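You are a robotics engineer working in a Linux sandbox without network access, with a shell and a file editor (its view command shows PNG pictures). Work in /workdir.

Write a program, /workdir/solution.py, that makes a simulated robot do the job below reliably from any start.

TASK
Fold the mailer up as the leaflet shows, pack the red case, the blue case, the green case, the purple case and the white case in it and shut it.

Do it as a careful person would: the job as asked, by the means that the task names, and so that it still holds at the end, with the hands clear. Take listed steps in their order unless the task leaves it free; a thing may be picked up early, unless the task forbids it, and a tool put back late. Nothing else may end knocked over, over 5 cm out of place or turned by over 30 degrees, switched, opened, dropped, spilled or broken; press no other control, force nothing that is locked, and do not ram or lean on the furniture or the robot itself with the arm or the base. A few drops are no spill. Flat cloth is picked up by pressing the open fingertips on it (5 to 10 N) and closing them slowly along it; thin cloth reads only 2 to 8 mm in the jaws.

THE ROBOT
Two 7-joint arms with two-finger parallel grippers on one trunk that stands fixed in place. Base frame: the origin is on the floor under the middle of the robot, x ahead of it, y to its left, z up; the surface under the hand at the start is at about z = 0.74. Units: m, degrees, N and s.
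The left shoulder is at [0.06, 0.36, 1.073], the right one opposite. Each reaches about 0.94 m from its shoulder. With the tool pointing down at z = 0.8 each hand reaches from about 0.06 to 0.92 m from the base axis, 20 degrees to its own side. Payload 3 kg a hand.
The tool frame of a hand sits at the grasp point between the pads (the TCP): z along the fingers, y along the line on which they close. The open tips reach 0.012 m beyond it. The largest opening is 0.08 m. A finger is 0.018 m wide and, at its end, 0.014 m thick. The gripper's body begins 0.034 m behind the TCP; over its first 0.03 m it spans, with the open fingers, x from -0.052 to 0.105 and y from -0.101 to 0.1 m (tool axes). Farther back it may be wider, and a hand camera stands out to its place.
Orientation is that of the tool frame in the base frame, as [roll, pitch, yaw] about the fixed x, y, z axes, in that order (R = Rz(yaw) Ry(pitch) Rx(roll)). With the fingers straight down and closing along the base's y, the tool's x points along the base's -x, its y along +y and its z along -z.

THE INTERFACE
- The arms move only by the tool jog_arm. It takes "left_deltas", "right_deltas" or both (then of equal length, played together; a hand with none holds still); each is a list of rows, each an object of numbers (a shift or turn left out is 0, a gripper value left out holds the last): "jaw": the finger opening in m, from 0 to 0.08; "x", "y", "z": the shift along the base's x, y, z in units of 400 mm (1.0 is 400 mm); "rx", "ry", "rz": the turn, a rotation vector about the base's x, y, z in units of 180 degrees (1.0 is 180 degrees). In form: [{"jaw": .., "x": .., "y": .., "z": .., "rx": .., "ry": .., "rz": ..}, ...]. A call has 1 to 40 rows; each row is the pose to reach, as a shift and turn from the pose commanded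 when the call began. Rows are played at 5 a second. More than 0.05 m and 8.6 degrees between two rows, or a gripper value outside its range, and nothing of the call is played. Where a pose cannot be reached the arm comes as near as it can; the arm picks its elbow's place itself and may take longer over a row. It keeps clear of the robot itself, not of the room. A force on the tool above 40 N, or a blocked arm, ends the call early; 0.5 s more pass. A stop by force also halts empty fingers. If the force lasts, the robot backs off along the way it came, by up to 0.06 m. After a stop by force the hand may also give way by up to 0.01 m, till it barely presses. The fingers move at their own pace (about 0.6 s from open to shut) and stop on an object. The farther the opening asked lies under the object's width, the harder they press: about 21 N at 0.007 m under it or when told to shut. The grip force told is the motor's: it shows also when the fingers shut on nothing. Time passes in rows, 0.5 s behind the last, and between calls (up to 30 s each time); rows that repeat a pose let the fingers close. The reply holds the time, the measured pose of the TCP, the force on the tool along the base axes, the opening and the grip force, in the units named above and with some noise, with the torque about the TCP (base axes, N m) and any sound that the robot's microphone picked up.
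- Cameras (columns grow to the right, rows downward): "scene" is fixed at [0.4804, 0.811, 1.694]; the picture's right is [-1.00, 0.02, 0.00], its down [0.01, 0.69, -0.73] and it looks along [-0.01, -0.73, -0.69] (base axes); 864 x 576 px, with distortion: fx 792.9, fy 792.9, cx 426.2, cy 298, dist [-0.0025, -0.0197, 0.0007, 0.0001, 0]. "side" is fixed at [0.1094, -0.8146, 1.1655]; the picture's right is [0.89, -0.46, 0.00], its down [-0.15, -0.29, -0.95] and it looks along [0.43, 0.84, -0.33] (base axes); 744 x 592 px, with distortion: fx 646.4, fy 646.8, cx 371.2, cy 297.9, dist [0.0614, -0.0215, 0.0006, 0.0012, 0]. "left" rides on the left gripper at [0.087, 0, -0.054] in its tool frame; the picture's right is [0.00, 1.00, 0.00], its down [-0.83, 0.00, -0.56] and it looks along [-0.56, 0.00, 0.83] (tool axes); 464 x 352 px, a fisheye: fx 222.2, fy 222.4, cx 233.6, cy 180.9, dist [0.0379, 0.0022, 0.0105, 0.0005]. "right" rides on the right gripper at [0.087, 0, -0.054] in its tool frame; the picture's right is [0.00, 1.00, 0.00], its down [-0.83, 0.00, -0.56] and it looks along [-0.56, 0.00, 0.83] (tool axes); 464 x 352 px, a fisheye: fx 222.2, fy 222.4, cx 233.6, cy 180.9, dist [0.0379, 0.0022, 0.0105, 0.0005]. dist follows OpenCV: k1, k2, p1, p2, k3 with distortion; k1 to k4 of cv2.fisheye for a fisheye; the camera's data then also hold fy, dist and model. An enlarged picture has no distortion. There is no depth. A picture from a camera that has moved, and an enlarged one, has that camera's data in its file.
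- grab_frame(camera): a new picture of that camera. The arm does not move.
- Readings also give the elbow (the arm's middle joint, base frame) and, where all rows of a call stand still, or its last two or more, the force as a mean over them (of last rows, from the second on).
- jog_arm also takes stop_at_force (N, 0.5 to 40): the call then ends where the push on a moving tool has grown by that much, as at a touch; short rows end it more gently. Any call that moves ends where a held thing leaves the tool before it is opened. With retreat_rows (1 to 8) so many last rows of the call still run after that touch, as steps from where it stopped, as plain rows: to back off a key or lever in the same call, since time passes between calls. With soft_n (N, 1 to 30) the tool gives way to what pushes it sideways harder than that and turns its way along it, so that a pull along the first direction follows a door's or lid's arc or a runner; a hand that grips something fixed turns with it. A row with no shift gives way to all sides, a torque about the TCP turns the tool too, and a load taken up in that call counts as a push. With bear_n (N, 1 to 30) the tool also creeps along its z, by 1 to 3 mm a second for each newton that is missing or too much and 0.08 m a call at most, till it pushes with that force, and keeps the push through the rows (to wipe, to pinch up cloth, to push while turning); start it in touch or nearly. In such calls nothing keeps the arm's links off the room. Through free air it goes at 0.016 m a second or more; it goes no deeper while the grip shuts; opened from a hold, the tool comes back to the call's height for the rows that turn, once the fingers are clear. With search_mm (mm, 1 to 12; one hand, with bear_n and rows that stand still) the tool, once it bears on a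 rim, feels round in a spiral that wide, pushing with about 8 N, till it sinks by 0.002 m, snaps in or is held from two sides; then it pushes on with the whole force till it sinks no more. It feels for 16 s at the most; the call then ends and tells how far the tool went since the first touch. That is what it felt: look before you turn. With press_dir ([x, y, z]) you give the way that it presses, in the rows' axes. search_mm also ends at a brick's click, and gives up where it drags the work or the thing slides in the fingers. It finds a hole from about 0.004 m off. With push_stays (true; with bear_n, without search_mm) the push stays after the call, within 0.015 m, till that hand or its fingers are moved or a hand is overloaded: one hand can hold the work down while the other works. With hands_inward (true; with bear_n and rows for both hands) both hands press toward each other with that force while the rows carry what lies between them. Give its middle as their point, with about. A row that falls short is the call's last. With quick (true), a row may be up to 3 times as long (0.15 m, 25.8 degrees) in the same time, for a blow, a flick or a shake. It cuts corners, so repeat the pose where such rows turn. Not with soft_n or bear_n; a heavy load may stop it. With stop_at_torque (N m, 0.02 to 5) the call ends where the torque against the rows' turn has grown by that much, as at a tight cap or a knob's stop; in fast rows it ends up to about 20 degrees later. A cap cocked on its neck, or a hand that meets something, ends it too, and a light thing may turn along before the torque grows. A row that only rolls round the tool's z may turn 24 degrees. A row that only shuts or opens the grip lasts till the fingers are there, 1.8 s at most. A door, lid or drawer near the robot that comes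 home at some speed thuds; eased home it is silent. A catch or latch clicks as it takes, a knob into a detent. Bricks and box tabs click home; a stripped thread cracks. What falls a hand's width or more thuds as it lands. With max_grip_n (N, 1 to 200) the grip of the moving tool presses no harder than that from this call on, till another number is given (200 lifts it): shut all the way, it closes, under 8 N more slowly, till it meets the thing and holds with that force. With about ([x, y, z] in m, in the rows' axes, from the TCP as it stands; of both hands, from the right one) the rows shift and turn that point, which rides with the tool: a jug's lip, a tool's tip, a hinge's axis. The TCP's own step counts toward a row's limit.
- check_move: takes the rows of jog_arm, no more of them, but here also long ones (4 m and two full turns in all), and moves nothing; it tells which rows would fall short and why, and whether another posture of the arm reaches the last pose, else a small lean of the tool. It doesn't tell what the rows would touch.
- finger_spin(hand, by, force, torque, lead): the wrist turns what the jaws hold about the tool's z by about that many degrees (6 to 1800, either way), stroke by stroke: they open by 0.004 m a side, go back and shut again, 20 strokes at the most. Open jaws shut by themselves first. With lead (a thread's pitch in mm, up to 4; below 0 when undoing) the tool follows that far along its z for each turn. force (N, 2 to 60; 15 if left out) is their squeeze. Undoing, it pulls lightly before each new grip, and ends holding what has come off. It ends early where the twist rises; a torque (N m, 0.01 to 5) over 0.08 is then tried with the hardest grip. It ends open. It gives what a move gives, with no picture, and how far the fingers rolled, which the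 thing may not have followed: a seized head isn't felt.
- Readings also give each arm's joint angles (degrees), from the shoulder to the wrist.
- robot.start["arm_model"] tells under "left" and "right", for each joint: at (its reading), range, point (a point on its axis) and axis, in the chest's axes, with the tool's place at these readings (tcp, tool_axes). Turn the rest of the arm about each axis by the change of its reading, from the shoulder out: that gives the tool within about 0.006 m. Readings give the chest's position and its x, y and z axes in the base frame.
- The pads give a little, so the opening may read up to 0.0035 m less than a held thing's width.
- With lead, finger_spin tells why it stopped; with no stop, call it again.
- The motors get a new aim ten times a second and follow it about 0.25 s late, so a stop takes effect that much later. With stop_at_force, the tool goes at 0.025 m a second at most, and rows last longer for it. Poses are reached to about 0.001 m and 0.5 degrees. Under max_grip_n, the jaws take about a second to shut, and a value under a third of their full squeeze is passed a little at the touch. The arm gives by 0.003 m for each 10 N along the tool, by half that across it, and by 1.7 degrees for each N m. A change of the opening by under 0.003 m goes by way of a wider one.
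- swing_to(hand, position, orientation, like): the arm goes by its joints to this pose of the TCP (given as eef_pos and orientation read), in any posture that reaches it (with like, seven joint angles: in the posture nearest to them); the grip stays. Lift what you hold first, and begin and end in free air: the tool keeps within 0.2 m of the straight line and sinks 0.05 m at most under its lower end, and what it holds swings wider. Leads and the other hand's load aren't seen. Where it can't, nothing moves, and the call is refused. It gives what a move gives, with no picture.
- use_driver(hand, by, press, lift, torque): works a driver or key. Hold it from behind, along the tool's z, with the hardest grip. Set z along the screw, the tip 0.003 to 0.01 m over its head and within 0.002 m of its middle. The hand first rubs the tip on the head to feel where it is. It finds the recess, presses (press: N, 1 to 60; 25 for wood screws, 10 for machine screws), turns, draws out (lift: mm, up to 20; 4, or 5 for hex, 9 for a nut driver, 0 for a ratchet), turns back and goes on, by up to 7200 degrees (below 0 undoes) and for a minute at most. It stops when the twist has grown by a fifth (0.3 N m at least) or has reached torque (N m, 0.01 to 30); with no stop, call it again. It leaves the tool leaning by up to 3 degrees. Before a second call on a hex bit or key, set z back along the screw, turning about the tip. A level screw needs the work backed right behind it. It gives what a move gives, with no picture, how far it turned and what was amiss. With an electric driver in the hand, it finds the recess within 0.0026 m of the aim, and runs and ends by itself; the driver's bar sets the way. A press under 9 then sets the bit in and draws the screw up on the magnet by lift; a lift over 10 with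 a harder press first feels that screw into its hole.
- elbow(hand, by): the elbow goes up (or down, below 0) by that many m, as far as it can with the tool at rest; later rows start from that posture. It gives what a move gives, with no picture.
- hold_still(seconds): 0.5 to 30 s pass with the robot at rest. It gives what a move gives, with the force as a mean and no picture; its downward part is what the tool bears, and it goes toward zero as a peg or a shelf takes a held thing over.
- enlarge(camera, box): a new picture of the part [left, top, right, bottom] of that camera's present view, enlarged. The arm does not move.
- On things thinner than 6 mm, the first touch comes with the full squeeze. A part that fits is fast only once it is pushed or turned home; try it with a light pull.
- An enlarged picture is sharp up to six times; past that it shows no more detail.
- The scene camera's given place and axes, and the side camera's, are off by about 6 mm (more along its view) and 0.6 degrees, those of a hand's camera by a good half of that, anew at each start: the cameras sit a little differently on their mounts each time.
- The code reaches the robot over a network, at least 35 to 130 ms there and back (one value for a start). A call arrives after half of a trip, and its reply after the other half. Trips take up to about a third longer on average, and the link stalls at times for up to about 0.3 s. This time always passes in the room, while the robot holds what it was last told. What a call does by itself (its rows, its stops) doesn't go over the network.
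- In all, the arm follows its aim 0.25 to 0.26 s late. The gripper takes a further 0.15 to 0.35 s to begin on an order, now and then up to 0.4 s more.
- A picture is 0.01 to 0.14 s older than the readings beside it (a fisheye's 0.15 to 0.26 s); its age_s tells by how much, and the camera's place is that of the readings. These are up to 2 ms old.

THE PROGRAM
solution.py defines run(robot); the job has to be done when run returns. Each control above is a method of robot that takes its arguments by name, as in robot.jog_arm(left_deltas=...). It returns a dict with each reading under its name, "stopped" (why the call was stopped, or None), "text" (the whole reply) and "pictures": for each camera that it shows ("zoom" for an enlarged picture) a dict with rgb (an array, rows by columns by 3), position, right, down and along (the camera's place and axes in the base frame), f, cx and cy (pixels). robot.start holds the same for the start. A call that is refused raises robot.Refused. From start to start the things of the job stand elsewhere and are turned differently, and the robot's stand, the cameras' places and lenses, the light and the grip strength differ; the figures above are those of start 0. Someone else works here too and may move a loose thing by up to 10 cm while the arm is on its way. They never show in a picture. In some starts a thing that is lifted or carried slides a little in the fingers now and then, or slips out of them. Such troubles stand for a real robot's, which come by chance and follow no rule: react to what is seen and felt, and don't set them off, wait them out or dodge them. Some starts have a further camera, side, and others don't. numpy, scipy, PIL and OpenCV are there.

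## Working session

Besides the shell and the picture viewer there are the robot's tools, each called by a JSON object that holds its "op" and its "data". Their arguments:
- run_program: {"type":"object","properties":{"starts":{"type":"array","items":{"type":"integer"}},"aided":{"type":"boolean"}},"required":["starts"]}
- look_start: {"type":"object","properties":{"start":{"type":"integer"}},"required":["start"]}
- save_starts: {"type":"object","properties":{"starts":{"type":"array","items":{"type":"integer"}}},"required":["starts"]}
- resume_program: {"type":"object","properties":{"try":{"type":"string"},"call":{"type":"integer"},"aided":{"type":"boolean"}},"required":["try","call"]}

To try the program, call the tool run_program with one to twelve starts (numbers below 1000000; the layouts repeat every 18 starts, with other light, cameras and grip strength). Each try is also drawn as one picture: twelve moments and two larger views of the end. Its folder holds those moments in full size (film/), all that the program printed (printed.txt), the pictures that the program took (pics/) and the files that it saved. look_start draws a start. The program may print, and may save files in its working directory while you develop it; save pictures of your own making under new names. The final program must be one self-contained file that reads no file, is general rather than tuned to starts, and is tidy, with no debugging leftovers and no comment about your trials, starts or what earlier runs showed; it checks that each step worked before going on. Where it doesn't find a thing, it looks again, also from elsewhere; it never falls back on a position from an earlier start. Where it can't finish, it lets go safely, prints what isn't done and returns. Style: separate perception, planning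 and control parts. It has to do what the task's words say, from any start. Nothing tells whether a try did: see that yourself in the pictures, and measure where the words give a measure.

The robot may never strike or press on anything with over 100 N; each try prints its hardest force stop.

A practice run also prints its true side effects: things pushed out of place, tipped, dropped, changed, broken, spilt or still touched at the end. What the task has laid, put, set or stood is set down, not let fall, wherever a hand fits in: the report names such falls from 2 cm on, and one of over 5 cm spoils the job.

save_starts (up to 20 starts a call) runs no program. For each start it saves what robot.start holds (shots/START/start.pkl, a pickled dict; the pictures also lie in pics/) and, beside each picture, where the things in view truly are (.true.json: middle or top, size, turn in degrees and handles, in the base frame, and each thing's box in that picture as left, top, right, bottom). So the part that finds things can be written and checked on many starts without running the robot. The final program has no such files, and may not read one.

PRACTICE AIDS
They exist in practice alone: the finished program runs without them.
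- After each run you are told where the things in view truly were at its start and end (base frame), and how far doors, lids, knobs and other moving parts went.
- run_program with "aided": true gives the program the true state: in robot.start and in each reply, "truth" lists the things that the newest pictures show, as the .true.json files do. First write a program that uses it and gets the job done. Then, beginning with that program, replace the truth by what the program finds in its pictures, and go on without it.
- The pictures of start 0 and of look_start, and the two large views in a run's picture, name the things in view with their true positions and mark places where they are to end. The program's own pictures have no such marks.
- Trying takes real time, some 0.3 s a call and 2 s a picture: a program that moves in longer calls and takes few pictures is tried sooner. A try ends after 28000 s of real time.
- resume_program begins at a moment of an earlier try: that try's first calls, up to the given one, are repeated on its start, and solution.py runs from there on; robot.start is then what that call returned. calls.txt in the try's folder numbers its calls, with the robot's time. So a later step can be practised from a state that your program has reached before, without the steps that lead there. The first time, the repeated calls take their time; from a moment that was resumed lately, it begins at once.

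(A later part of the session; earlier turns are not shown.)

```bash
cd /workdir; cp dev/final_v4.py solution.py; cat runs/119_start146/log.txt | cut -c1-200
```

```text
214 861s wait<restore |l y14.0 F3 | fw=89 wt=80 iw=98 bw=88 l=92 f=87 s+=92 w+=95 s-=92 w-=96 M-1.0,0.1,-86 t0
215 864s restore |l 1,117.5,109.0 F-1,0,0 j0.1/21 | bw=85 l=90
216 868s _cross<travel |l -130,51.8,169.0 F0,-0,-0 j79.6/0 | 
217 872s _cross<travel |r 130,34.8,170.3 F1,0,-0 j79.5/0 | 
220 875s swing_elbow<raise_elbows J[[27, 2, -5, 144, 0, 34, -68], [24, 9, 9, 134, -2, 38, -55]] | 
  FIT 2v matched 0.65 cpu 4.5 err [ 4.5  0.5 -0.1] bw=96/85 l=82/90
#### 8 shutting the lid (call 220, 875 s)
221 882s _cross<travel |l 20,-32.9,113.1 F0,1,-1 j0.0/16 |r -230,22.8,199.8 F-0,-0,0 j79.5/0 | 
222 883s descend<lower |l 20,-32.6,93.0 F1,-0,0 j0.0/16 | 
223 888s press_lid<shut |l 20,-31.8,48.6 F1,-1,1 j0.0/16 | l=96 f=83
224 893s wait<press_lid | 
225 896s _cross<travel |l -130,51.7,169.5 F-1,0,0 j80.0/0 |r 129,33.9,169.1 F-0,1,-0 j79.5/0 | 
  FIT 2v matched 0.55 cpu 4.5 err [4.8 0.3 0.1] bw=96/86 l=91/96
228 904s _cross<travel |l -134,-8.2,149.7 F1,1,0 j80.0/0 |r 125,-25.8,150.2 F-0,-0,0 j79.5/0 | 
  FIT 4v matched 0.54 cpu 8.5 err [2.2 0.1 0.5] bw=92/86 l=95/96 s+=99/92 s-=99/92
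231 915s _cross<travel |l -88,133.4,329.1 F0,0,0 j80.0/0 |r 213,112.6,330.5 F0,0,1 j79.5/0 | 
  FIT 6v matched 0.59 cpu 16.0 err [3.6 0.3 0.4] bw=94/86 l=92/96 s+=99/92 s-=100/92
#### FAILED the mailer could not be made out
  PRINT FAILED the mailer could not be made out
  TRUE clicks 0 fw=89 wt=80 iw=98 bw=86 l=96 f=83 s+=92 w+=94 s-=92 w-=95 | 
```

```bash
cd /workdir; ./mk final; cp solution.py dev/final_v5.py; rm -rf dev/src_v5; cp -r src dev/src_v5; awk 'length>140{print FILENAME":"FNR}' solution.py; grep -n "truth\|open(\|pickle\|start [0-9]\|trial" solution.py; diff dev/final_v4.py solution.py; ls runs | grep -c "start1\(4[789]\|50\|5[2-9]\|6\)[0-9]*$"
```

```text
1704,1705c1704,1705
<     """Presses home a lid that has come up a little."""
<     home = Pose(vec(20, -32, 38 + TIP), tool(0), 0)
---
>     """Presses the lid down near its nose, till that lies just under the rim."""
>     home = Pose(vec(20, -32, 36.5 + TIP), tool(0), 0)
1707c1707,1708
<     hand.go(home, step=2, stop_at_force=8)
---
>     hand.go(home, home, step=2, stop_at_force=8)
>     hand.arms.wait(4)
2035a2037,2039
>         """The lid may spring back a little once its flap is in, so it always gets a last press near its nose."""
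>         pressed = False
> 
2036a2041
>             nonlocal pressed
2038c2043
<             if self.gape() < 18:
---
>             if pressed := self.gape() < 18:
2043c2048
<         self.attempt(action, {'back wall': 90, 'lid': 90}, lambda: self.gape() < 7, 6)
---
>         self.attempt(action, {'back wall': 90, 'lid': 90}, lambda: pressed and self.gape() < 7, 7)
0
```

{"op": "run_program", "data": {"starts": [147,148,149,150,152,153,154,155,156,157,164,169]}}

```text
start 147: the program ran to its end; ended at 703 s after 305 calls; force stops 0; side effects: none; picture: runs/120_start147/film.png
truly, at the start (base frame, m): mailer middle [0.48, 0.032, 0.741], turned 105.0 degrees; red case middle [0.535, 0.22, 0.753], turned 174.0 degrees; mailer inside top [0.478, 0.031, 0.743], turned 105.0 degrees; blue case middle [0.721, 0.057, 0.753], turned -71.0 degrees; green case middle [0.665, 0.14, 0.753], turned 166.0 degrees; purple case middle [0.594, -0.278, 0.753], turned 117.0 degrees; white case middle [0.696, -0.177, 0.753], turned -125.0 degrees; wooden cloth tray middle [0.564, -0.42, 0.76], turned -90.0 degrees; mailer right front ear middle [0.524, 0.162, 0.741], turned to 0.0 degrees (shut 90.0, open 0.0); mailer right side middle [0.451, 0.143, 0.741], turned to 0.0 degrees (shut 90.0, open 0.0); mailer front wall middle [0.553, 0.051, 0.741], turned to -0.0 degrees (shut 90.0, open 0.0); mailer wall top middle [0.574, 0.056, 0.741], turned to -0.0 degrees (shut 90.0, open 0.0); mailer left side middle [0.509, -0.08, 0.741], turned to 0.0 degrees (shut 90.0, open 0.0); mailer right back ear middle [0.379, 0.124, 0.741], turned to 0.0 degrees (shut 90.0, open 0.0); mailer inner wall middle [0.595, 0.062, 0.741], turned to 0.0 degrees (shut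 90.0, open 0.0); mailer left front ear middle [0.582, -0.06, 0.741], turned to -0.0 degrees (shut 90.0, open 0.0)
truly, at the end (base frame, m): mailer middle [0.424, -0.041, 0.742], turned -91.0 degrees; red case middle [0.721, -0.023, 0.753], turned -180.0 degrees; mailer inside top [0.426, -0.041, 0.744], turned -91.0 degrees; blue case middle [0.721, 0.057, 0.753], turned -71.0 degrees; green case middle [0.665, 0.14, 0.753], turned 166.0 degrees; purple case middle [0.594, -0.278, 0.753], turned 117.0 degrees; white case middle [0.696, -0.177, 0.753], turned -125.0 degrees; mailer left side middle [0.425, 0.055, 0.761], turned to 90.9 degrees (shut 90.0, open 0.0); mailer right back ear middle [0.477, -0.117, 0.76], turned to 86.9 degrees (shut 90.0, open 0.0); mailer left back ear middle [0.479, 0.033, 0.761], turned to 87.2 degrees (shut 90.0, open 0.0); mailer right side middle [0.422, -0.137, 0.761], turned to 91.8 degrees (shut 90.0, open 0.0); mailer left front ear middle [0.371, 0.033, 0.76], turned to 89.5 degrees (shut 90.0, open 0.0); mailer right lid wing middle [0.57, -0.134, 0.755], turned to 94.6 degrees (shut 90.0, open 0.0); mailer right front ear middle [0.369, -0.113, 0.759], turned to 89.5 degrees (shut 90.0, open 0.0); mailer left lid wing middle [0.573, 0.047, 0.755], turned to 94.7 degrees (shut 90.0, open 0.0); mailer wall top middle [0.37, -0.04, 0.779], turned to 80.0 degrees (shut 90.0, open 0.0)
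truly, parts that move: mailer right front ear turns from 90 (shut) to 0 (open) degrees: 0 at the start, -68.3 to 153.6 on the way, 89.5 at the end; mailer right side turns from 90 (shut) to 0 (open) degrees: 0 at the start, 0 to 157.1 on the way, 91.8 at the end; mailer front wall turns from 90 (shut) to 0 (open) degrees: -0 at the start, -0 to 91.6 on the way, 89.3 at the end; mailer wall top turns from 90 (shut) to 0 (open) degrees: -0 at the start, -0 to 99.2 on the way, 80 at the end; mailer left side turns from 90 (shut) to 0 (open) degrees: 0 at the start, 0 to 156.8 on the way, 90.9 at the end; mailer right back ear turns from 90 (shut) to 0 (open) degrees: 0 at the start, -68.3 to 151.8 on the way, 86.9 at the end; mailer inner wall turns from 90 (shut) to 0 (open) degrees: 0 at the start, 0 to 108.8 on the way, 98.7 at the end; mailer left front ear turns from 90 (shut) to 0 (open) degrees: -0 at the start, -67.3 to 149.4 on the way, 89.5 at the end
Looking again: the finger slipped over the edge of the card
Looking again: something was in the way of the fingers
Looking again: something was in the way of the fingers
Looking again: something was in the way of the fingers
Looking again: something was in the way of the fingers
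Stopped, since it did not work in 4 tries. Not done: folding the flap and the back wall; packing the cases; shutting the lid; taking the hands clear.

start 148: the program ran to its end; ended at 854 s after 365 calls; force stops 0; side effects: none; picture: runs/120_start148/film.png
truly, at the start (base frame, m): mailer middle [0.547, 0.011, 0.741], turned -76.0 degrees; red case middle [0.559, 0.287, 0.753], turned -109.0 degrees; mailer inside top [0.549, 0.012, 0.743], turned -76.0 degrees; blue case middle [0.748, 0.236, 0.753], turned 63.0 degrees; green case middle [0.633, 0.238, 0.753], turned -141.0 degrees; purple case middle [0.435, -0.18, 0.753], turned -25.0 degrees; white case middle [0.752, -0.123, 0.753], turned 8.0 degrees; mailer right back ear middle [0.647, -0.083, 0.741], turned to 0.0 degrees (shut 90.0, open 0.0); mailer right side middle [0.575, -0.101, 0.741], turned to 0.0 degrees (shut 90.0, open 0.0); mailer right lid wing middle [0.716, -0.056, 0.741], turned to 0.0 degrees (shut 90.0, open 0.0); mailer right front ear middle [0.501, -0.118, 0.741], turned to 0.0 degrees (shut 90.0, open 0.0); mailer back wall middle [0.621, 0.029, 0.741], turned to -0.0 degrees (shut 90.0, open 0.0); mailer lid middle [0.689, 0.045, 0.741], turned to -0.0 degrees (shut 90.0, open 0.0); mailer front wall middle [0.474, -0.007, 0.741], turned to -0.0 degrees (shut 90.0, open 0.0); wooden cloth tray middle [0.564, -0.32, 0.76], turned -90.0 degrees; mailer wall top middle [0.453, -0.012, 0.741], turned to -0.0 degrees (shut 90.0, open 0.0)
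truly, at the end (base frame, m): mailer middle [0.452, 0.038, 0.741], turned -93.0 degrees; red case middle [0.48, 0.083, 0.756], turned -2.0 degrees; mailer inside top [0.453, 0.038, 0.743], turned -93.0 degrees; blue case middle [0.434, 0.084, 0.756], turned 87.0 degrees; green case middle [0.476, -0.01, 0.756], turned 177.0 degrees; purple case middle [0.433, -0.009, 0.756], turned -93.0 degrees; white case middle [0.457, 0.037, 0.756], turned 87.0 degrees; wooden cloth tray middle [0.564, -0.32, 0.76], turned -90.0 degrees; mailer left lid wing middle [0.462, 0.129, 0.763], turned to 94.8 degrees (shut 90.0, open 0.0); mailer left side middle [0.457, 0.134, 0.76], turned to 91.7 degrees (shut 90.0, open 0.0); claw ring pattern middle [0.561, 0.487, 0.766], turned -99.0 degrees; mailer left back ear middle [0.509, 0.11, 0.759], turned to 89.3 degrees (shut 90.0, open 0.0); mailer left front ear middle [0.402, 0.114, 0.759], turned to 89.5 degrees (shut 90.0, open 0.0); claw ring pattern middle [0.561, 0.529, 0.766], turned -87.0 degrees; casting flask middle [0.734, 0.48, 0.816], turned 90.0 degrees; mailer right side middle [0.447, -0.058, 0.76], turned to 90.6 degrees (shut 90.0, open 0.0)
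truly, parts that move: mailer right back ear turns from 90 (shut) to 0 (open) degrees: 0 at the start, -66.6 to 156.8 on the way, 89.2 at the end; mailer right side turns from 90 (shut) to 0 (open) degrees: 0 at the start, 0 to 156.6 on the way, 90.6 at the end; mailer right lid wing turns from 90 (shut) to 0 (open) degrees: 0 at the start, 0 to 160.9 on the way, 95.2 at the end; mailer right front ear turns from 90 (shut) to 0 (open) degrees: 0 at the start, -66.7 to 148.1 on the way, 89.5 at the end; mailer back wall turns from 90 (shut) to 0 (open) degrees: -0 at the start, -4.6 to 91.2 on the way, 86.3 at the end; mailer lid turns from 90 (shut) to 0 (open) degrees: -0 at the start, -1.3 to 96.5 on the way, 96.4 at the end; mailer front wall turns from 90 (shut) to 0 (open) degrees: -0 at the start, -0 to 91.6 on the way, 89.2 at the end; mailer wall top turns from 90 (shut) to 0 (open) degrees: -0 at the start, -0 to 99.1 on the way, 80.9 at the end
The mailer is folded, packed and shut.

start 149: the program ran to its end; ended at 1032 s after 462 calls; force stops 0; side effects: none; picture: runs/120_start149/film.png
truly, at the start (base frame, m): mailer middle [0.552, 0.009, 0.741], turned -86.0 degrees; red case middle [0.735, 0.208, 0.753], turned 70.0 degrees; mailer inside top [0.554, 0.009, 0.743], turned -86.0 degrees; blue case middle [0.522, 0.197, 0.753], turned -29.0 degrees; green case middle [0.445, 0.223, 0.753], turned -22.0 degrees; purple case middle [0.451, -0.19, 0.753], turned 71.0 degrees; white case middle [0.516, -0.168, 0.753], turned -169.0 degrees; wooden cloth tray middle [0.564, -0.32, 0.76], turned -90.0 degrees; mailer right back ear middle [0.634, -0.101, 0.741], turned to 0.0 degrees (shut 90.0, open 0.0); mailer right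 side middle [0.559, -0.106, 0.741], turned to 0.0 degrees (shut 90.0, open 0.0); mailer right lid wing middle [0.706, -0.086, 0.741], turned to 0.0 degrees (shut 90.0, open 0.0); casting flask middle [0.734, 0.48, 0.816], turned 90.0 degrees; claw ring pattern middle [0.561, 0.487, 0.766], turned -99.0 degrees; mailer right front ear middle [0.483, -0.11, 0.741], turned to 0.0 degrees (shut 90.0, open 0.0); mailer left back ear middle [0.619, 0.129, 0.741], turned to 0.0 degrees (shut 90.0, open 0.0); mailer left side middle [0.544, 0.124, 0.741], turned to 0.0 degrees (shut 90.0, open 0.0)
truly, at the end (base frame, m): mailer middle [0.464, 0.041, 0.741], turned -84.0 degrees; red case middle [0.486, 0.09, 0.756], turned 96.0 degrees; mailer inside top [0.465, 0.041, 0.743], turned -84.0 degrees; blue case middle [0.443, 0.085, 0.756], turned 96.0 degrees; green case middle [0.452, -0.006, 0.756], turned 5.0 degrees; purple case middle [0.497, -0.002, 0.756], turned 6.0 degrees; white case middle [0.469, 0.043, 0.756], turned -87.0 degrees; wooden cloth tray middle [0.564, -0.32, 0.76], turned -90.0 degrees; mailer left lid wing middle [0.46, 0.132, 0.763], turned to 93.2 degrees (shut 90.0, open 0.0); mailer left side middle [0.454, 0.136, 0.76], turned to 91.3 degrees (shut 90.0, open 0.0); claw ring pattern middle [0.561, 0.487, 0.766], turned -99.0 degrees; mailer left back ear middle [0.509, 0.12, 0.759], turned to 89.3 degrees (shut 90.0, open 0.0); mailer left front ear middle [0.403, 0.108, 0.759], turned to 89.5 degrees (shut 90.0, open 0.0); claw ring pattern middle [0.561, 0.529, 0.766], turned -87.0 degrees; mailer right side middle [0.473, -0.055, 0.76], turned to 91.8 degrees (shut 90.0, open 0.0); mailer lid middle [0.471, 0.041, 0.776], turned to 96.2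 degrees (shut 90.0, open 0.0)
truly, parts that move: mailer right back ear turns from 90 (shut) to 0 (open) degrees: 0 at the start, -68.6 to 163.9 on the way, 89.3 at the end; mailer right side turns from 90 (shut) to 0 (open) degrees: 0 at the start, 0 to 157.3 on the way, 91.8 at the end; mailer right lid wing turns from 90 (shut) to 0 (open) degrees: 0 at the start, 0 to 159.9 on the way, 94.2 at the end; mailer right front ear turns from 90 (shut) to 0 (open) degrees: 0 at the start, -68.7 to 151.1 on the way, 89.5 at the end; mailer left back ear turns from 90 (shut) to 0 (open) degrees: 0 at the start, -59.1 to 170.1 on the way, 89.3 at the end; mailer left side turns from 90 (shut) to 0 (open) degrees: 0 at the start, 0 to 154.3 on the way, 91.3 at the end; mailer left front ear turns from 90 (shut) to 0 (open) degrees: 0 at the start, -59.1 to 151.6 on the way, 89.5 at the end; mailer left lid wing turns from 90 (shut) to 0 (open) degrees: 0 at the start, -0.1 to 158.1 on the way, 93.2 at the end
Looking again: something was in the way of the fingers
The mailer is folded, packed and shut.

start 150: the program ran to its end; ended at 853 s after 387 calls; force stops 0; side effects: none; picture: runs/120_start150/film.png
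truly, at the start (base frame, m): mailer middle [0.595, 0.083, 0.741], turned -106.0 degrees; red case middle [0.639, 0.265, 0.753], turned 19.0 degrees; mailer inside top [0.596, 0.083, 0.743], turned -106.0 degrees; blue case middle [0.748, 0.213, 0.753], turned -162.0 degrees; green case middle [0.84, 0.17, 0.753], turned -9.0 degrees; purple case middle [0.527, -0.153, 0.753], turned -171.0 degrees; white case middle [0.72, -0.225, 0.753], turned 9.0 degrees; claw ring pattern middle [0.661, 0.437, 0.766], turned -99.0 degrees; claw ring pattern middle [0.661, 0.479, 0.766], turned -87.0 degrees; claw ring pattern middle [0.661, 0.521, 0.766], turned -95.0 degrees; mailer left front ear middle [0.553, 0.214, 0.741], turned to 0.0 degrees (shut 90.0, open 0.0); drilled block middle [0.684, 0.5, 0.747], turned -90.0 degrees; mailer left side middle [0.626, 0.194, 0.741], turned to 0.0 degrees (shut 90.0, open 0.0); claw ring pattern middle [0.661, 0.563, 0.766], turned -83.0 degrees; casting flask middle [0.834, 0.43, 0.816], turned 90.0 degrees; mailer right side middle [0.564, -0.028, 0.741], turned to 0.0 degrees (shut 90.0, open 0.0)
truly, at the end (base frame, m): mailer middle [0.55, 0.004, 0.741], turned -88.0 degrees; red case middle [0.581, -0.042, 0.756], turned -88.0 degrees; mailer inside top [0.552, 0.005, 0.743], turned -88.0 degrees; blue case middle [0.576, 0.052, 0.756], turned -87.0 degrees; green case middle [0.531, 0.05, 0.756], turned 2.0 degrees; purple case middle [0.536, -0.043, 0.756], turned -178.0 degrees; white case middle [0.556, 0.006, 0.756], turned 2.0 degrees; wooden cloth tray middle [0.664, -0.37, 0.76], turned -90.0 degrees; claw ring pattern middle [0.661, 0.437, 0.766], turned -99.0 degrees; mailer left side middle [0.546, 0.101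, 0.76], turned to 90.2 degrees (shut 90.0, open 0.0); mailer left lid wing middle [0.552, 0.096, 0.762], turned to 93.2 degrees (shut 90.0, open 0.0); mailer right side middle [0.553, -0.092, 0.76], turned to 90.2 degrees (shut 90.0, open 0.0); mailer right lid wing middle [0.559, -0.086, 0.762], turned to 94.4 degrees (shut 90.0, open 0.0); mailer left front ear middle [0.494, 0.076, 0.76], turned to 89.5 degrees (shut 90.0, open 0.0); claw ring pattern middle [0.661, 0.479, 0.766], turned -87.0 degrees; mailer right front ear middle [0.499, -0.071, 0.76], turned to 89.5 degrees (shut 90.0, open 0.0)
truly, parts that move: mailer left front ear turns from 90 (shut) to 0 (open) degrees: 0 at the start, -66 to 147 on the way, 89.5 at the end; mailer left side turns from 90 (shut) to 0 (open) degrees: 0 at the start, 0 to 156.4 on the way, 90.2 at the end; mailer right side turns from 90 (shut) to 0 (open) degrees: 0 at the start, 0 to 155.2 on the way, 90.2 at the end; mailer front wall turns from 90 (shut) to 0 (open) degrees: -0 at the start, -0 to 91.3 on the way, 89.3 at the end; mailer wall top turns from 90 (shut) to 0 (open) degrees: -0 at the start, -0 to 98.7 on the way, 78.8 at the end; mailer inner wall turns from 90 (shut) to 0 (open) degrees: -0 at the start, -0 to 108.6 on the way, 99.8 at the end; mailer right back ear turns from 90 (shut) to 0 (open) degrees: 0 at the start, -62.1 to 162.4 on the way, 89.2 at the end; mailer left back ear turns from 90 (shut) to 0 (open) degrees: 0 at the start, -66 to 152.8 on the way, 89.2 at the end
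The mailer is folded, packed and shut.

start 152: the program ran to its end; ended at 844 s after 375 calls; force stops 0; side effects: none; picture: runs/120_start152/film.png
truly, at the start (base frame, m): mailer middle [0.56, 0.004, 0.741], turned -93.0 degrees; red case middle [0.526, 0.244, 0.753], turned 49.0 degrees; mailer inside top [0.562, 0.004, 0.743], turned -93.0 degrees; blue case middle [0.679, 0.157, 0.753], turned -18.0 degrees; green case middle [0.73, 0.243, 0.753], turned 24.0 degrees; purple case middle [0.584, -0.188, 0.753], turned 12.0 degrees; white case middle [0.769, -0.176, 0.753], turned -119.0 degrees; mailer right back ear middle [0.628, -0.115, 0.741], turned to 0.0 degrees (shut 90.0, open 0.0); wooden cloth tray middle [0.614, -0.32, 0.76], turned -90.0 degrees; mailer right lid wing middle [0.701, -0.11, 0.741], turned to 0.0 degrees (shut 90.0, open 0.0); casting flask middle [0.784, 0.48, 0.816], turned 90.0 degrees; mailer right side middle [0.553, -0.111, 0.741], turned to 0.0 degrees (shut 90.0, open 0.0); claw ring pattern middle [0.611, 0.487, 0.766], turned -99.0 degrees; mailer left back ear middle [0.641, 0.114, 0.741], turned to 0.0 degrees (shut 90.0, open 0.0); mailer left side middle [0.566, 0.119, 0.741], turned to 0.0 degrees (shut 90.0, open 0.0); claw ring pattern middle [0.611, 0.529, 0.766], turned -87.0 degrees
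truly, at the end (base frame, m): mailer middle [0.494, 0.027, 0.741], turned -91.0 degrees; red case middle [0.52, 0.073, 0.756], turned -1.0 degrees; mailer inside top [0.496, 0.027, 0.743], turned -91.0 degrees; blue case middle [0.475, 0.073, 0.756], turned 0.0 degrees; green case middle [0.521, -0.02, 0.756], turned -1.0 degrees; purple case middle [0.476, -0.019, 0.756], turned -91.0 degrees; white case middle [0.499, 0.026, 0.756], turned -1.0 degrees; wooden cloth tray middle [0.614, -0.32, 0.76], turned -90.0 degrees; mailer left side middle [0.496, 0.123, 0.76], turned to 91.8 degrees (shut 90.0, open 0.0); mailer left lid wing middle [0.501, 0.118, 0.763], turned to 94.5 degrees (shut 90.0, open 0.0); claw ring pattern middle [0.611, 0.487, 0.766], turned -99.0 degrees; mailer left back ear middle [0.549, 0.101, 0.759], turned to 89.3 degrees (shut 90.0, open 0.0); mailer left front ear middle [0.442, 0.101, 0.759], turned to 89.5 degrees (shut 90.0, open 0.0); mailer right side middle [0.493, -0.069, 0.76], turned to 90.7 degrees (shut 90.0, open 0.0); mailer right lid wing middle [0.498, -0.064, 0.763], turned to 93.5 degrees (shut 90.0, open 0.0); claw ring pattern middle [0.611, 0.529, 0.766], turned -87.0 degrees
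truly, parts that move: mailer right back ear turns from 90 (shut) to 0 (open) degrees: 0 at the start, -65.6 to 157.6 on the way, 89.2 at the end; mailer right lid wing turns from 90 (shut) to 0 (open) degrees: 0 at the start, 0 to 159 on the way, 93.5 at the end; mailer right side turns from 90 (shut) to 0 (open) degrees: 0 at the start, 0 to 156.3 on the way, 90.7 at the end; mailer left back ear turns from 90 (shut) to 0 (open) degrees: 0 at the start, -69 to 165.8 on the way, 89.3 at the end; mailer left side turns from 90 (shut) to 0 (open) degrees: 0 at the start, 0 to 157.4 on the way, 91.8 at the end; mailer left front ear turns from 90 (shut) to 0 (open) degrees: 0 at the start, -69 to 153.7 on the way, 89.5 at the end; mailer right front ear turns from 90 (shut) to 0 (open) degrees: 0 at the start, -65.6 to 149.6 on the way, 89.5 at the end; mailer left lid wing turns from 90 (shut) to 0 (open) degrees: 0 at the start, 0 to 160.5 on the way, 94.5 at the end
The mailer is folded, packed and shut.

start 153: the program ran to its end; ended at 809 s after 353 calls; force stops 0; side effects: none; picture: runs/120_start153/film.png
truly, at the start (base frame, m): mailer middle [0.542, -0.014, 0.741], turned -102.0 degrees; red case middle [0.638, 0.187, 0.753], turned -157.0 degrees; mailer inside top [0.544, -0.014, 0.743], turned -102.0 degrees; blue case middle [0.459, 0.209, 0.753], turned 12.0 degrees; green case middle [0.747, 0.147, 0.753], turned -172.0 degrees; purple case middle [0.477, -0.196, 0.753], turned 113.0 degrees; white case middle [0.716, -0.213, 0.753], turned -132.0 degrees; claw ring pattern middle [0.611, 0.437, 0.766], turned -99.0 degrees; claw ring pattern middle [0.611, 0.479, 0.766], turned -87.0 degrees; casting flask middle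 [0.784, 0.43, 0.816], turned 90.0 degrees; claw ring pattern middle [0.611, 0.521, 0.766], turned -95.0 degrees; drilled block middle [0.634, 0.5, 0.747], turned -90.0 degrees; mailer left side middle [0.566, 0.099, 0.741], turned to 0.0 degrees (shut 90.0, open 0.0); mailer left front ear middle [0.491, 0.114, 0.741], turned to 0.0 degrees (shut 90.0, open 0.0); mailer left back ear middle [0.638, 0.084, 0.741], turned to 0.0 degrees (shut 90.0, open 0.0); mailer right back ear middle [0.592, -0.141, 0.741], turned to 0.0 degrees (shut 90.0, open 0.0)
truly, at the end (base frame, m): mailer middle [0.492, -0.018, 0.741], turned -89.0 degrees; red case middle [0.517, 0.029, 0.756], turned -88.0 degrees; mailer inside top [0.494, -0.018, 0.743], turned -89.0 degrees; blue case middle [0.473, 0.026, 0.756], turned 92.0 degrees; green case middle [0.521, -0.064, 0.756], turned -88.0 degrees; purple case middle [0.475, -0.064, 0.756], turned 92.0 degrees; white case middle [0.497, -0.017, 0.756], turned -89.0 degrees; wooden cloth tray middle [0.614, -0.37, 0.76], turned -90.0 degrees; claw ring pattern middle [0.611, 0.437, 0.766], turned -99.0 degrees; mailer right side middle [0.495, -0.114, 0.76], turned to 91.6 degrees (shut 90.0, open 0.0); mailer right lid wing middle [0.5, -0.109, 0.763], turned to 95.3 degrees (shut 90.0, open 0.0); claw ring pattern middle [0.611, 0.479, 0.766], turned -87.0 degrees; mailer right back ear middle [0.547, -0.091, 0.759], turned to 89.3 degrees (shut 90.0, open 0.0); mailer right front ear middle [0.441, -0.093, 0.759], turned to 89.5 degrees (shut 90.0, open 0.0); mailer left side middle [0.49, 0.078, 0.76], turned to 90.4 degrees (shut 90.0, open 0.0); mailer left lid wing middle [0.495, 0.073, 0.763], turned to 95.0 degrees (shut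 90.0, open 0.0)
truly, parts that move: mailer left side turns from 90 (shut) to 0 (open) degrees: 0 at the start, 0 to 155.4 on the way, 90.4 at the end; mailer left front ear turns from 90 (shut) to 0 (open) degrees: 0 at the start, -62.8 to 148.8 on the way, 89.5 at the end; mailer left back ear turns from 90 (shut) to 0 (open) degrees: 0 at the start, -62.7 to 151.9 on the way, 89.2 at the end; mailer right back ear turns from 90 (shut) to 0 (open) degrees: 0 at the start, -68 to 154.9 on the way, 89.3 at the end; mailer right side turns from 90 (shut) to 0 (open) degrees: 0 at the start, 0 to 157.1 on the way, 91.6 at the end; mailer right lid wing turns from 90 (shut) to 0 (open) degrees: 0 at the start, 0 to 161.7 on the way, 95.3 at the end; mailer back wall turns from 90 (shut) to 0 (open) degrees: -0 at the start, -3.5 to 90.7 on the way, 86.3 at the end; mailer right front ear turns from 90 (shut) to 0 (open) degrees: 0 at the start, -68 to 151.4 on the way, 89.5 at the end
The mailer is folded, packed and shut.

start 154: the program ran to its end; ended at 857 s after 389 calls; force stops 0; side effects: none; picture: runs/120_start154/film.png
truly, at the start (base frame, m): mailer middle [0.6, -0.054, 0.741], turned -79.0 degrees; red case middle [0.487, 0.157, 0.753], turned 23.0 degrees; mailer inside top [0.601, -0.053, 0.743], turned -79.0 degrees; blue case middle [0.717, 0.18, 0.753], turned 103.0 degrees; green case middle [0.788, 0.208, 0.753], turned -72.0 degrees; purple case middle [0.496, -0.229, 0.753], turned -119.0 degrees; white case middle [0.822, -0.175, 0.753], turned -138.0 degrees; mailer right front ear middle [0.548, -0.181, 0.741], turned to 0.0 degrees (shut 90.0, open 0.0); mailer inner wall middle [0.483, -0.077, 0.741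], turned to -0.0 degrees (shut 90.0, open 0.0); claw ring pattern middle [0.611, 0.437, 0.766], turned -99.0 degrees; mailer wall top middle [0.504, -0.073, 0.741], turned to -0.0 degrees (shut 90.0, open 0.0); mailer front wall middle [0.526, -0.068, 0.741], turned to -0.0 degrees (shut 90.0, open 0.0); mailer right side middle [0.622, -0.167, 0.741], turned to 0.0 degrees (shut 90.0, open 0.0); claw ring pattern middle [0.611, 0.479, 0.766], turned -87.0 degrees; casting flask middle [0.784, 0.43, 0.816], turned 90.0 degrees; claw ring pattern middle [0.611, 0.521, 0.766], turned -95.0 degrees
truly, at the end (base frame, m): mailer middle [0.5, -0.013, 0.741], turned -88.0 degrees; red case middle [0.483, 0.031, 0.756], turned 2.0 degrees; mailer inside top [0.502, -0.013, 0.743], turned -88.0 degrees; blue case middle [0.527, 0.034, 0.756], turned 92.0 degrees; green case middle [0.529, -0.059, 0.756], turned 2.0 degrees; purple case middle [0.484, -0.062, 0.756], turned -87.0 degrees; white case middle [0.504, -0.014, 0.756], turned -87.0 degrees; wooden cloth tray middle [0.614, -0.37, 0.76], turned -90.0 degrees; claw ring pattern middle [0.611, 0.437, 0.766], turned -99.0 degrees; mailer right side middle [0.503, -0.109, 0.76], turned to 91.6 degrees (shut 90.0, open 0.0); mailer right lid wing middle [0.508, -0.104, 0.763], turned to 93.5 degrees (shut 90.0, open 0.0); claw ring pattern middle [0.611, 0.479, 0.766], turned -87.0 degrees; mailer left side middle [0.497, 0.083, 0.76], turned to 91.4 degrees (shut 90.0, open 0.0); mailer left lid wing middle [0.503, 0.079, 0.763], turned to 91.9 degrees (shut 90.0, open 0.0); mailer right front ear middle [0.449, -0.087, 0.759], turned to 89.5 degrees (shut 90.0, open 0.0); mailer right back ear middle [0.556, -0.086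, 0.759], turned to 89.3 degrees (shut 90.0, open 0.0)
truly, parts that move: mailer right front ear turns from 90 (shut) to 0 (open) degrees: 0 at the start, -59.7 to 153.4 on the way, 89.5 at the end; mailer inner wall turns from 90 (shut) to 0 (open) degrees: -0 at the start, -0.5 to 108.2 on the way, 97.6 at the end; mailer wall top turns from 90 (shut) to 0 (open) degrees: -0 at the start, -0.4 to 99.2 on the way, 81.1 at the end; mailer front wall turns from 90 (shut) to 0 (open) degrees: -0 at the start, -0 to 91.6 on the way, 89.2 at the end; mailer right side turns from 90 (shut) to 0 (open) degrees: 0 at the start, 0 to 154.5 on the way, 91.6 at the end; mailer left side turns from 90 (shut) to 0 (open) degrees: 0 at the start, 0 to 156 on the way, 91.4 at the end; mailer right back ear turns from 90 (shut) to 0 (open) degrees: 0 at the start, -59.6 to 170.2 on the way, 89.3 at the end; mailer left back ear turns from 90 (shut) to 0 (open) degrees: 0 at the start, -64.8 to 162.5 on the way, 89.3 at the end
The mailer is folded, packed and shut.

start 155: the program ran to its end; ended at 881 s after 380 calls; force stops 0; side effects: none; picture: runs/120_start155/film.png
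truly, at the start (base frame, m): mailer middle [0.522, 0.076, 0.741], turned -81.0 degrees; red case middle [0.466, 0.261, 0.753], turned 110.0 degrees; mailer inside top [0.524, 0.076, 0.743], turned -81.0 degrees; blue case middle [0.571, 0.262, 0.753], turned -72.0 degrees; green case middle [0.798, 0.266, 0.753], turned 68.0 degrees; purple case middle [0.413, -0.193, 0.753], turned -111.0 degrees; white case middle [0.66, -0.173, 0.753], turned 122.0 degrees; claw ring pattern middle [0.561, 0.487, 0.766], turned -99.0 degrees; wooden cloth tray middle [0.564, -0.32, 0.76], turned -90.0 degrees; claw ring pattern middle [0.561, 0.529, 0.766], turned -87.0 degrees; mailer right side middle [0.541, -0.038, 0.741], turned to 0.0 degrees (shut 90.0, open 0.0); casting flask middle [0.734, 0.48, 0.816], turned 90.0 degrees; mailer right front ear middle [0.466, -0.05, 0.741], turned to 0.0 degrees (shut 90.0, open 0.0); mailer left side middle [0.503, 0.19, 0.741], turned to 0.0 degrees (shut 90.0, open 0.0); mailer right back ear middle [0.614, -0.025, 0.741], turned to 0.0 degrees (shut 90.0, open 0.0); mailer left back ear middle [0.577, 0.202, 0.741], turned to 0.0 degrees (shut 90.0, open 0.0)
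truly, at the end (base frame, m): mailer middle [0.439, 0.053, 0.741], turned -85.0 degrees; red case middle [0.461, 0.102, 0.756], turned -175.0 degrees; mailer inside top [0.441, 0.053, 0.743], turned -85.0 degrees; blue case middle [0.415, 0.097, 0.756], turned 5.0 degrees; green case middle [0.47, 0.009, 0.756], turned -175.0 degrees; purple case middle [0.424, 0.005, 0.756], turned -176.0 degrees; white case middle [0.444, 0.054, 0.756], turned -85.0 degrees; wooden cloth tray middle [0.564, -0.32, 0.76], turned -90.0 degrees; mailer left lid wing middle [0.437, 0.144, 0.763], turned to 94.4 degrees (shut 90.0, open 0.0); mailer left side middle [0.431, 0.149, 0.76], turned to 91.9 degrees (shut 90.0, open 0.0); mailer left back ear middle [0.486, 0.132, 0.759], turned to 89.3 degrees (shut 90.0, open 0.0); claw ring pattern middle [0.561, 0.487, 0.766], turned -99.0 degrees; mailer left front ear middle [0.379, 0.121, 0.759], turned to 89.5 degrees (shut 90.0, open 0.0); mailer lid middle [0.446, 0.054, 0.776], turned to 96.2 degrees (shut 90.0, open 0.0); mailer back wall middle [0.497, 0.058, 0.76], turned to 86.3 degrees (shut 90.0, open 0.0); casting flask middle [0.734, 0.48, 0.816], turned 90.0 degrees
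truly, parts that move: mailer right side turns from 90 (shut) to 0 (open) degrees: 0 at the start, 0 to 154.5 on the way, 90.5 at the end; mailer right front ear turns from 90 (shut) to 0 (open) degrees: 0 at the start, -59.8 to 142.1 on the way, 89.5 at the end; mailer left side turns from 90 (shut) to 0 (open) degrees: 0 at the start, 0 to 157.6 on the way, 91.9 at the end; mailer right back ear turns from 90 (shut) to 0 (open) degrees: 0 at the start, -59.8 to 158.6 on the way, 89.2 at the end; mailer left back ear turns from 90 (shut) to 0 (open) degrees: 0 at the start, -69.7 to 150.7 on the way, 89.3 at the end; mailer back wall turns from 90 (shut) to 0 (open) degrees: -0 at the start, -0.1 to 91.1 on the way, 86.3 at the end; mailer left lid wing turns from 90 (shut) to 0 (open) degrees: 0 at the start, 0 to 159.8 on the way, 94.4 at the end; mailer lid turns from 90 (shut) to 0 (open) degrees: -0 at the start, -0.9 to 96.2 on the way, 96.2 at the end
The mailer is folded, packed and shut.

start 156: the program ran to its end; ended at 769 s after 347 calls; force stops 0; side effects: none; picture: runs/120_start156/film.png
truly, at the start (base frame, m): mailer middle [0.58, 0.129, 0.741], turned -82.0 degrees; red case middle [0.713, 0.365, 0.753], turned -81.0 degrees; mailer inside top [0.582, 0.129, 0.743], turned -82.0 degrees; blue case middle [0.8, 0.303, 0.753], turned 93.0 degrees; green case middle [0.501, 0.311, 0.753], turned -180.0 degrees; purple case middle [0.652, -0.107, 0.753], turned -115.0 degrees; white case middle [0.755, -0.065, 0.753], turned 52.0 degrees; mailer right front ear middle [0.521, 0.004, 0.741], turned to 0.0 degrees (shut 90.0, open 0.0); mailer right side middle [0.597, 0.015, 0.741], turned to 0.0 degrees (shut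 90.0, open 0.0); mailer right back ear middle [0.67, 0.026, 0.741], turned to 0.0 degrees (shut 90.0, open 0.0); wooden cloth tray middle [0.614, -0.27, 0.76], turned -90.0 degrees; mailer wall top middle [0.484, 0.115, 0.741], turned to -0.0 degrees (shut 90.0, open 0.0); mailer front wall middle [0.506, 0.118, 0.741], turned to -0.0 degrees (shut 90.0, open 0.0); mailer inner wall middle [0.463, 0.112, 0.741], turned to 0.0 degrees (shut 90.0, open 0.0); mailer left front ear middle [0.489, 0.232, 0.741], turned to 0.0 degrees (shut 90.0, open 0.0); mailer left side middle [0.564, 0.243, 0.741], turned to 0.0 degrees (shut 90.0, open 0.0)
truly, at the end (base frame, m): mailer middle [0.492, 0.104, 0.741], turned -89.0 degrees; red case middle [0.518, 0.15, 0.756], turned -88.0 degrees; mailer inside top [0.494, 0.104, 0.743], turned -89.0 degrees; blue case middle [0.47, 0.151, 0.756], turned 92.0 degrees; green case middle [0.52, 0.056, 0.756], turned -90.0 degrees; purple case middle [0.474, 0.059, 0.756], turned -90.0 degrees; white case middle [0.496, 0.103, 0.756], turned -179.0 degrees; mailer left lid wing middle [0.496, 0.196, 0.763], turned to 90.5 degrees (shut 90.0, open 0.0); mailer left side middle [0.491, 0.2, 0.76], turned to 91.9 degrees (shut 90.0, open 0.0); mailer left back ear middle [0.544, 0.18, 0.759], turned to 89.3 degrees (shut 90.0, open 0.0); wooden cloth tray middle [0.614, -0.27, 0.76], turned -90.0 degrees; mailer left front ear middle [0.438, 0.177, 0.759], turned to 89.5 degrees (shut 90.0, open 0.0); mailer lid middle [0.499, 0.104, 0.777], turned to 95.9 degrees (shut 90.0, open 0.0); mailer wall top middle [0.438, 0.103, 0.779], turned to 81.2 degrees (shut 90.0, open 0.0); mailer back wall middle [0.55, 0.105, 0.76], turned to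 86.1 degrees (shut 90.0, open 0.0); mailer lid flap middle [0.447, 0.104, 0.761], turned to 83.2 degrees (shut 90.0, open 0.0)
truly, parts that move: mailer right front ear turns from 90 (shut) to 0 (open) degrees: 0 at the start, -65.3 to 153.6 on the way, 89.5 at the end; mailer right side turns from 90 (shut) to 0 (open) degrees: 0 at the start, 0 to 156.2 on the way, 91.9 at the end; mailer right back ear turns from 90 (shut) to 0 (open) degrees: 0 at the start, -65.3 to 153 on the way, 89.3 at the end; mailer wall top turns from 90 (shut) to 0 (open) degrees: -0 at the start, -0 to 99.5 on the way, 81.2 at the end; mailer front wall turns from 90 (shut) to 0 (open) degrees: -0 at the start, -0 to 91.6 on the way, 89.2 at the end; mailer inner wall turns from 90 (shut) to 0 (open) degrees: 0 at the start, 0 to 108.3 on the way, 97.6 at the end; mailer left front ear turns from 90 (shut) to 0 (open) degrees: 0 at the start, -69.6 to 152 on the way, 89.5 at the end; mailer left side turns from 90 (shut) to 0 (open) degrees: 0 at the start, 0 to 157.5 on the way, 91.9 at the end
The mailer is folded, packed and shut.

start 157: the program ran to its end; ended at 867 s after 387 calls; force stops 0; side effects: none; picture: runs/120_start157/film.png
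truly, at the start (base frame, m): mailer middle [0.659, -0.095, 0.741], turned -107.0 degrees; red case middle [0.594, 0.107, 0.753], turned -44.0 degrees; mailer inside top [0.661, -0.096, 0.743], turned -107.0 degrees; blue case middle [0.77, 0.106, 0.753], turned -120.0 degrees; green case middle [0.7, 0.117, 0.753], turned -161.0 degrees; purple case middle [0.859, -0.291, 0.753], turned -78.0 degrees; white case middle [0.731, -0.323, 0.753], turned -137.0 degrees; mailer left front ear middle [0.62, 0.037, 0.741], turned to 0.0 degrees (shut 90.0, open 0.0); mailer inner wall middle [0.546, -0.06, 0.741], turned to -0.0 degrees (shut 90.0, open 0.0); claw ring pattern middle [0.711, 0.337, 0.766], turned -99.0 degrees; mailer left side middle [0.693, 0.015, 0.741], turned to 0.0 degrees (shut 90.0, open 0.0); mailer wall top middle [0.566, -0.066, 0.741], turned to -0.0 degrees (shut 90.0, open 0.0); mailer front wall middle [0.587, -0.073, 0.741], turned to -0.0 degrees (shut 90.0, open 0.0); claw ring pattern middle [0.711, 0.379, 0.766], turned -87.0 degrees; claw ring pattern middle [0.711, 0.421, 0.766], turned -95.0 degrees; mailer left back ear middle [0.764, -0.008, 0.741], turned to 0.0 degrees (shut 90.0, open 0.0)
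truly, at the end (base frame, m): mailer middle [0.588, -0.102, 0.741], turned -87.0 degrees; red case middle [0.612, -0.054, 0.756], turned -86.0 degrees; mailer inside top [0.589, -0.102, 0.743], turned -87.0 degrees; blue case middle [0.566, -0.057, 0.756], turned 4.0 degrees; green case middle [0.618, -0.147, 0.756], turned -87.0 degrees; purple case middle [0.577, -0.15, 0.756], turned -176.0 degrees; white case middle [0.594, -0.104, 0.756], turned 4.0 degrees; mailer right front ear middle [0.539, -0.178, 0.759], turned to 89.5 degrees (shut 90.0, open 0.0); mailer right side middle [0.593, -0.197, 0.76], turned to 91.8 degrees (shut 90.0, open 0.0); mailer right lid wing middle [0.599, -0.192, 0.763], turned to 93.6 degrees (shut 90.0, open 0.0); mailer wall top middle [0.534, -0.105, 0.779], turned to 79.7 degrees (shut 90.0, open 0.0); mailer right back ear middle [0.645, -0.173, 0.759], turned to 89.3 degrees (shut 90.0, open 0.0); mailer inner wall middle [0.538, -0.105, 0.762], turned to 99.0 degrees (shut 90.0, open 0.0); mailer front wall middle [0.531, -0.105, 0.76], turned to 89.3 degrees (shut 90.0, open 0.0); mailer lid middle [0.595, -0.101, 0.777], turned to 95.9 degrees (shut 90.0, open 0.0); mailer lid flap middle [0.543, -0.104, 0.76], turned to 83.3 degrees (shut 90.0, open 0.0)
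truly, parts that move: mailer left front ear turns from 90 (shut) to 0 (open) degrees: 0 at the start, -56.5 to 151.2 on the way, 89.5 at the end; mailer inner wall turns from 90 (shut) to 0 (open) degrees: -0 at the start, -0 to 108.7 on the way, 99 at the end; mailer left side turns from 90 (shut) to 0 (open) degrees: 0 at the start, 0 to 153.6 on the way, 90.5 at the end; mailer wall top turns from 90 (shut) to 0 (open) degrees: -0 at the start, -0 to 99 on the way, 79.7 at the end; mailer front wall turns from 90 (shut) to 0 (open) degrees: -0 at the start, -0 to 91.7 on the way, 89.3 at the end; mailer left back ear turns from 90 (shut) to 0 (open) degrees: 0 at the start, -56.5 to 150.9 on the way, 89.2 at the end; mailer right front ear turns from 90 (shut) to 0 (open) degrees: 0 at the start, -68.3 to 154.2 on the way, 89.5 at the end; mailer right side turns from 90 (shut) to 0 (open) degrees: 0 at the start, 0 to 157.1 on the way, 91.8 at the end
The mailer is folded, packed and shut.

start 164: the program ran to its end; ended at 816 s after 364 calls; force stops 0; side effects: none; picture: runs/120_start164/film.png
truly, at the start (base frame, m): mailer middle [0.475, 0.051, 0.741], turned -59.0 degrees; red case middle [0.431, 0.257, 0.753], turned 66.0 degrees; mailer inside top [0.477, 0.052, 0.743], turned -59.0 degrees; blue case middle [0.532, 0.301, 0.753], turned 43.0 degrees; green case middle [0.66, 0.266, 0.753], turned 142.0 degrees; purple case middle [0.492, -0.165, 0.753], turned 76.0 degrees; white case middle [0.705, -0.128, 0.753], turned -162.0 degrees; mailer right front ear middle [0.469, -0.087, 0.741], turned to 0.0 degrees (shut 90.0, open 0.0); mailer right side middle [0.535, -0.048, 0.741], turned to 0.0 degrees (shut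 90.0, open 0.0); mailer left back ear middle [0.48, 0.188, 0.741], turned to 0.0 degrees (shut 90.0, open 0.0); mailer left side middle [0.416, 0.15, 0.741], turned to 0.0 degrees (shut 90.0, open 0.0); mailer left lid wing middle [0.548, 0.217, 0.741], turned to 0.0 degrees (shut 90.0, open 0.0); mailer right back ear middle [0.598, -0.009, 0.741], turned to 0.0 degrees (shut 90.0, open 0.0); mailer front wall middle [0.411, 0.012, 0.741], turned to -0.0 degrees (shut 90.0, open 0.0); claw ring pattern middle [0.561, 0.487, 0.766], turned -99.0 degrees; mailer wall top middle [0.392, 0.001, 0.741], turned to -0.0 degrees (shut 90.0, open 0.0)
truly, at the end (base frame, m): mailer middle [0.448, 0.056, 0.741], turned -90.0 degrees; red case middle [0.427, 0.102, 0.756], turned 90.0 degrees; mailer inside top [0.45, 0.056, 0.743], turned -90.0 degrees; blue case middle [0.474, 0.103, 0.756], turned 0.0 degrees; green case middle [0.475, 0.01, 0.756], turned 89.0 degrees; purple case middle [0.428, 0.009, 0.756], turned 90.0 degrees; white case middle [0.453, 0.052, 0.756], turned -90.0 degrees; wooden cloth tray middle [0.564, -0.32, 0.76], turned -90.0 degrees; mailer left lid wing middle [0.454, 0.147, 0.763], turned to 93.9 degrees (shut 90.0, open 0.0); mailer left side middle [0.449, 0.152, 0.76], turned to 90.6 degrees (shut 90.0, open 0.0); mailer left back ear middle [0.502, 0.13, 0.76], turned to 89.2 degrees (shut 90.0, open 0.0); claw ring pattern middle [0.561, 0.487, 0.766], turned -99.0 degrees; mailer left front ear middle [0.395, 0.13, 0.76], turned to 89.5 degrees (shut 90.0, open 0.0); claw ring pattern middle [0.561, 0.529, 0.766], turned -87.0 degrees; mailer lid middle [0.455, 0.056, 0.776], turned to 96.0 degrees (shut 90.0, open 0.0); casting flask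 middle [0.734, 0.48, 0.816], turned 90.0 degrees
truly, parts that move: mailer right front ear turns from 90 (shut) to 0 (open) degrees: 0 at the start, -68.2 to 150.8 on the way, 89.5 at the end; mailer right side turns from 90 (shut) to 0 (open) degrees: 0 at the start, 0 to 157.1 on the way, 91.6 at the end; mailer left back ear turns from 90 (shut) to 0 (open) degrees: 0 at the start, -68.1 to 160.8 on the way, 89.2 at the end; mailer left side turns from 90 (shut) to 0 (open) degrees: 0 at the start, -0.1 to 157.1 on the way, 90.6 at the end; mailer left lid wing turns from 90 (shut) to 0 (open) degrees: 0 at the start, 0 to 158.9 on the way, 93.9 at the end; mailer right back ear turns from 90 (shut) to 0 (open) degrees: 0 at the start, -68.2 to 154.8 on the way, 89.3 at the end; mailer front wall turns from 90 (shut) to 0 (open) degrees: -0 at the start, -0 to 91.4 on the way, 89.3 at the end; mailer wall top turns from 90 (shut) to 0 (open) degrees: -0 at the start, -0 to 99.1 on the way, 79.6 at the end
Looking again: the finger slipped over the edge of the card
The mailer is folded, packed and shut.

start 169: the program ran to its end; ended at 890 s after 413 calls; force stops 0; side effects: none; picture: runs/120_start169/film.png
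truly, at the start (base frame, m): mailer middle [0.642, 0.082, 0.741], turned -83.0 degrees; red case middle [0.598, 0.284, 0.753], turned -169.0 degrees; mailer inside top [0.643, 0.083, 0.743], turned -83.0 degrees; blue case middle [0.788, 0.307, 0.753], turned 107.0 degrees; green case middle [0.861, 0.273, 0.753], turned 75.0 degrees; purple case middle [0.737, -0.12, 0.753], turned -52.0 degrees; white case middle [0.659, -0.12, 0.753], turned -176.0 degrees; wooden cloth tray middle [0.714, -0.27, 0.76], turned -90.0 degrees; mailer right front ear middle [0.58, -0.041, 0.741], turned to 0.0 degrees (shut 90.0, open 0.0); mailer left front ear middle [0.553, 0.188, 0.741], turned to 0.0 degrees (shut 90.0, open 0.0); mailer right side middle [0.655, -0.032, 0.741], turned to 0.0 degrees (shut 90.0, open 0.0); mailer right back ear middle [0.729, -0.023, 0.741], turned to 0.0 degrees (shut 90.0, open 0.0); mailer left side middle [0.628, 0.197, 0.741], turned to 0.0 degrees (shut 90.0, open 0.0); mailer inner wall middle [0.524, 0.068, 0.741], turned to -0.0 degrees (shut 90.0, open 0.0); mailer wall top middle [0.545, 0.071, 0.741], turned to -0.0 degrees (shut 90.0, open 0.0); mailer front wall middle [0.567, 0.074, 0.741], turned to -0.0 degrees (shut 90.0, open 0.0)
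truly, at the end (base frame, m): mailer middle [0.584, 0.085, 0.741], turned -89.0 degrees; red case middle [0.612, 0.132, 0.756], turned -179.0 degrees; mailer inside top [0.586, 0.085, 0.743], turned -89.0 degrees; blue case middle [0.568, 0.133, 0.756], turned -179.0 degrees; green case middle [0.614, 0.039, 0.756], turned -179.0 degrees; purple case middle [0.569, 0.039, 0.756], turned -89.0 degrees; white case middle [0.59, 0.084, 0.756], turned -90.0 degrees; mailer left side middle [0.583, 0.182, 0.76], turned to 89.7 degrees (shut 90.0, open 0.0); mailer left front ear middle [0.529, 0.158, 0.76], turned to 89.5 degrees (shut 90.0, open 0.0); mailer left lid wing middle [0.588, 0.177, 0.763], turned to 93.5 degrees (shut 90.0, open 0.0); mailer wall top middle [0.531, 0.084, 0.779], turned to 79.6 degrees (shut 90.0, open 0.0); mailer left back ear middle [0.636, 0.162, 0.76], turned to 89.2 degrees (shut 90.0, open 0.0); mailer lid middle [0.591, 0.085, 0.776], turned to 96.2 degrees (shut 90.0, open 0.0); mailer inner wall middle [0.534, 0.085, 0.762], turned to 99.1 degrees (shut 90.0, open 0.0); mailer front wall middle [0.527, 0.084, 0.76], turned to 89.3 degrees (shut 90.0, open 0.0); mailer lid flap middle [0.539, 0.085, 0.76], turned to 83.0 degrees (shut 90.0, open 0.0)
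truly, parts that move: mailer right front ear turns from 90 (shut) to 0 (open) degrees: 0 at the start, -61.1 to 139.3 on the way, 89.5 at the end; mailer left front ear turns from 90 (shut) to 0 (open) degrees: 0 at the start, -65 to 150.9 on the way, 89.5 at the end; mailer right side turns from 90 (shut) to 0 (open) degrees: 0 at the start, 0 to 154.9 on the way, 90.9 at the end; mailer right back ear turns from 90 (shut) to 0 (open) degrees: 0 at the start, -61 to 161.4 on the way, 89.2 at the end; mailer left side turns from 90 (shut) to 0 (open) degrees: 0 at the start, 0 to 156.1 on the way, 89.7 at the end; mailer inner wall turns from 90 (shut) to 0 (open) degrees: -0 at the start, -0 to 110.3 on the way, 99.1 at the end; mailer wall top turns from 90 (shut) to 0 (open) degrees: -0 at the start, -0 to 99 on the way, 79.6 at the end; mailer front wall turns from 90 (shut) to 0 (open) degrees: -0 at the start, -0 to 91.5 on the way, 89.3 at the end
Looking again: stopped in row 7 (left hand): the held thing left the tool; the commanded pose is now the measured one
The mailer is folded, packed and shut.
```

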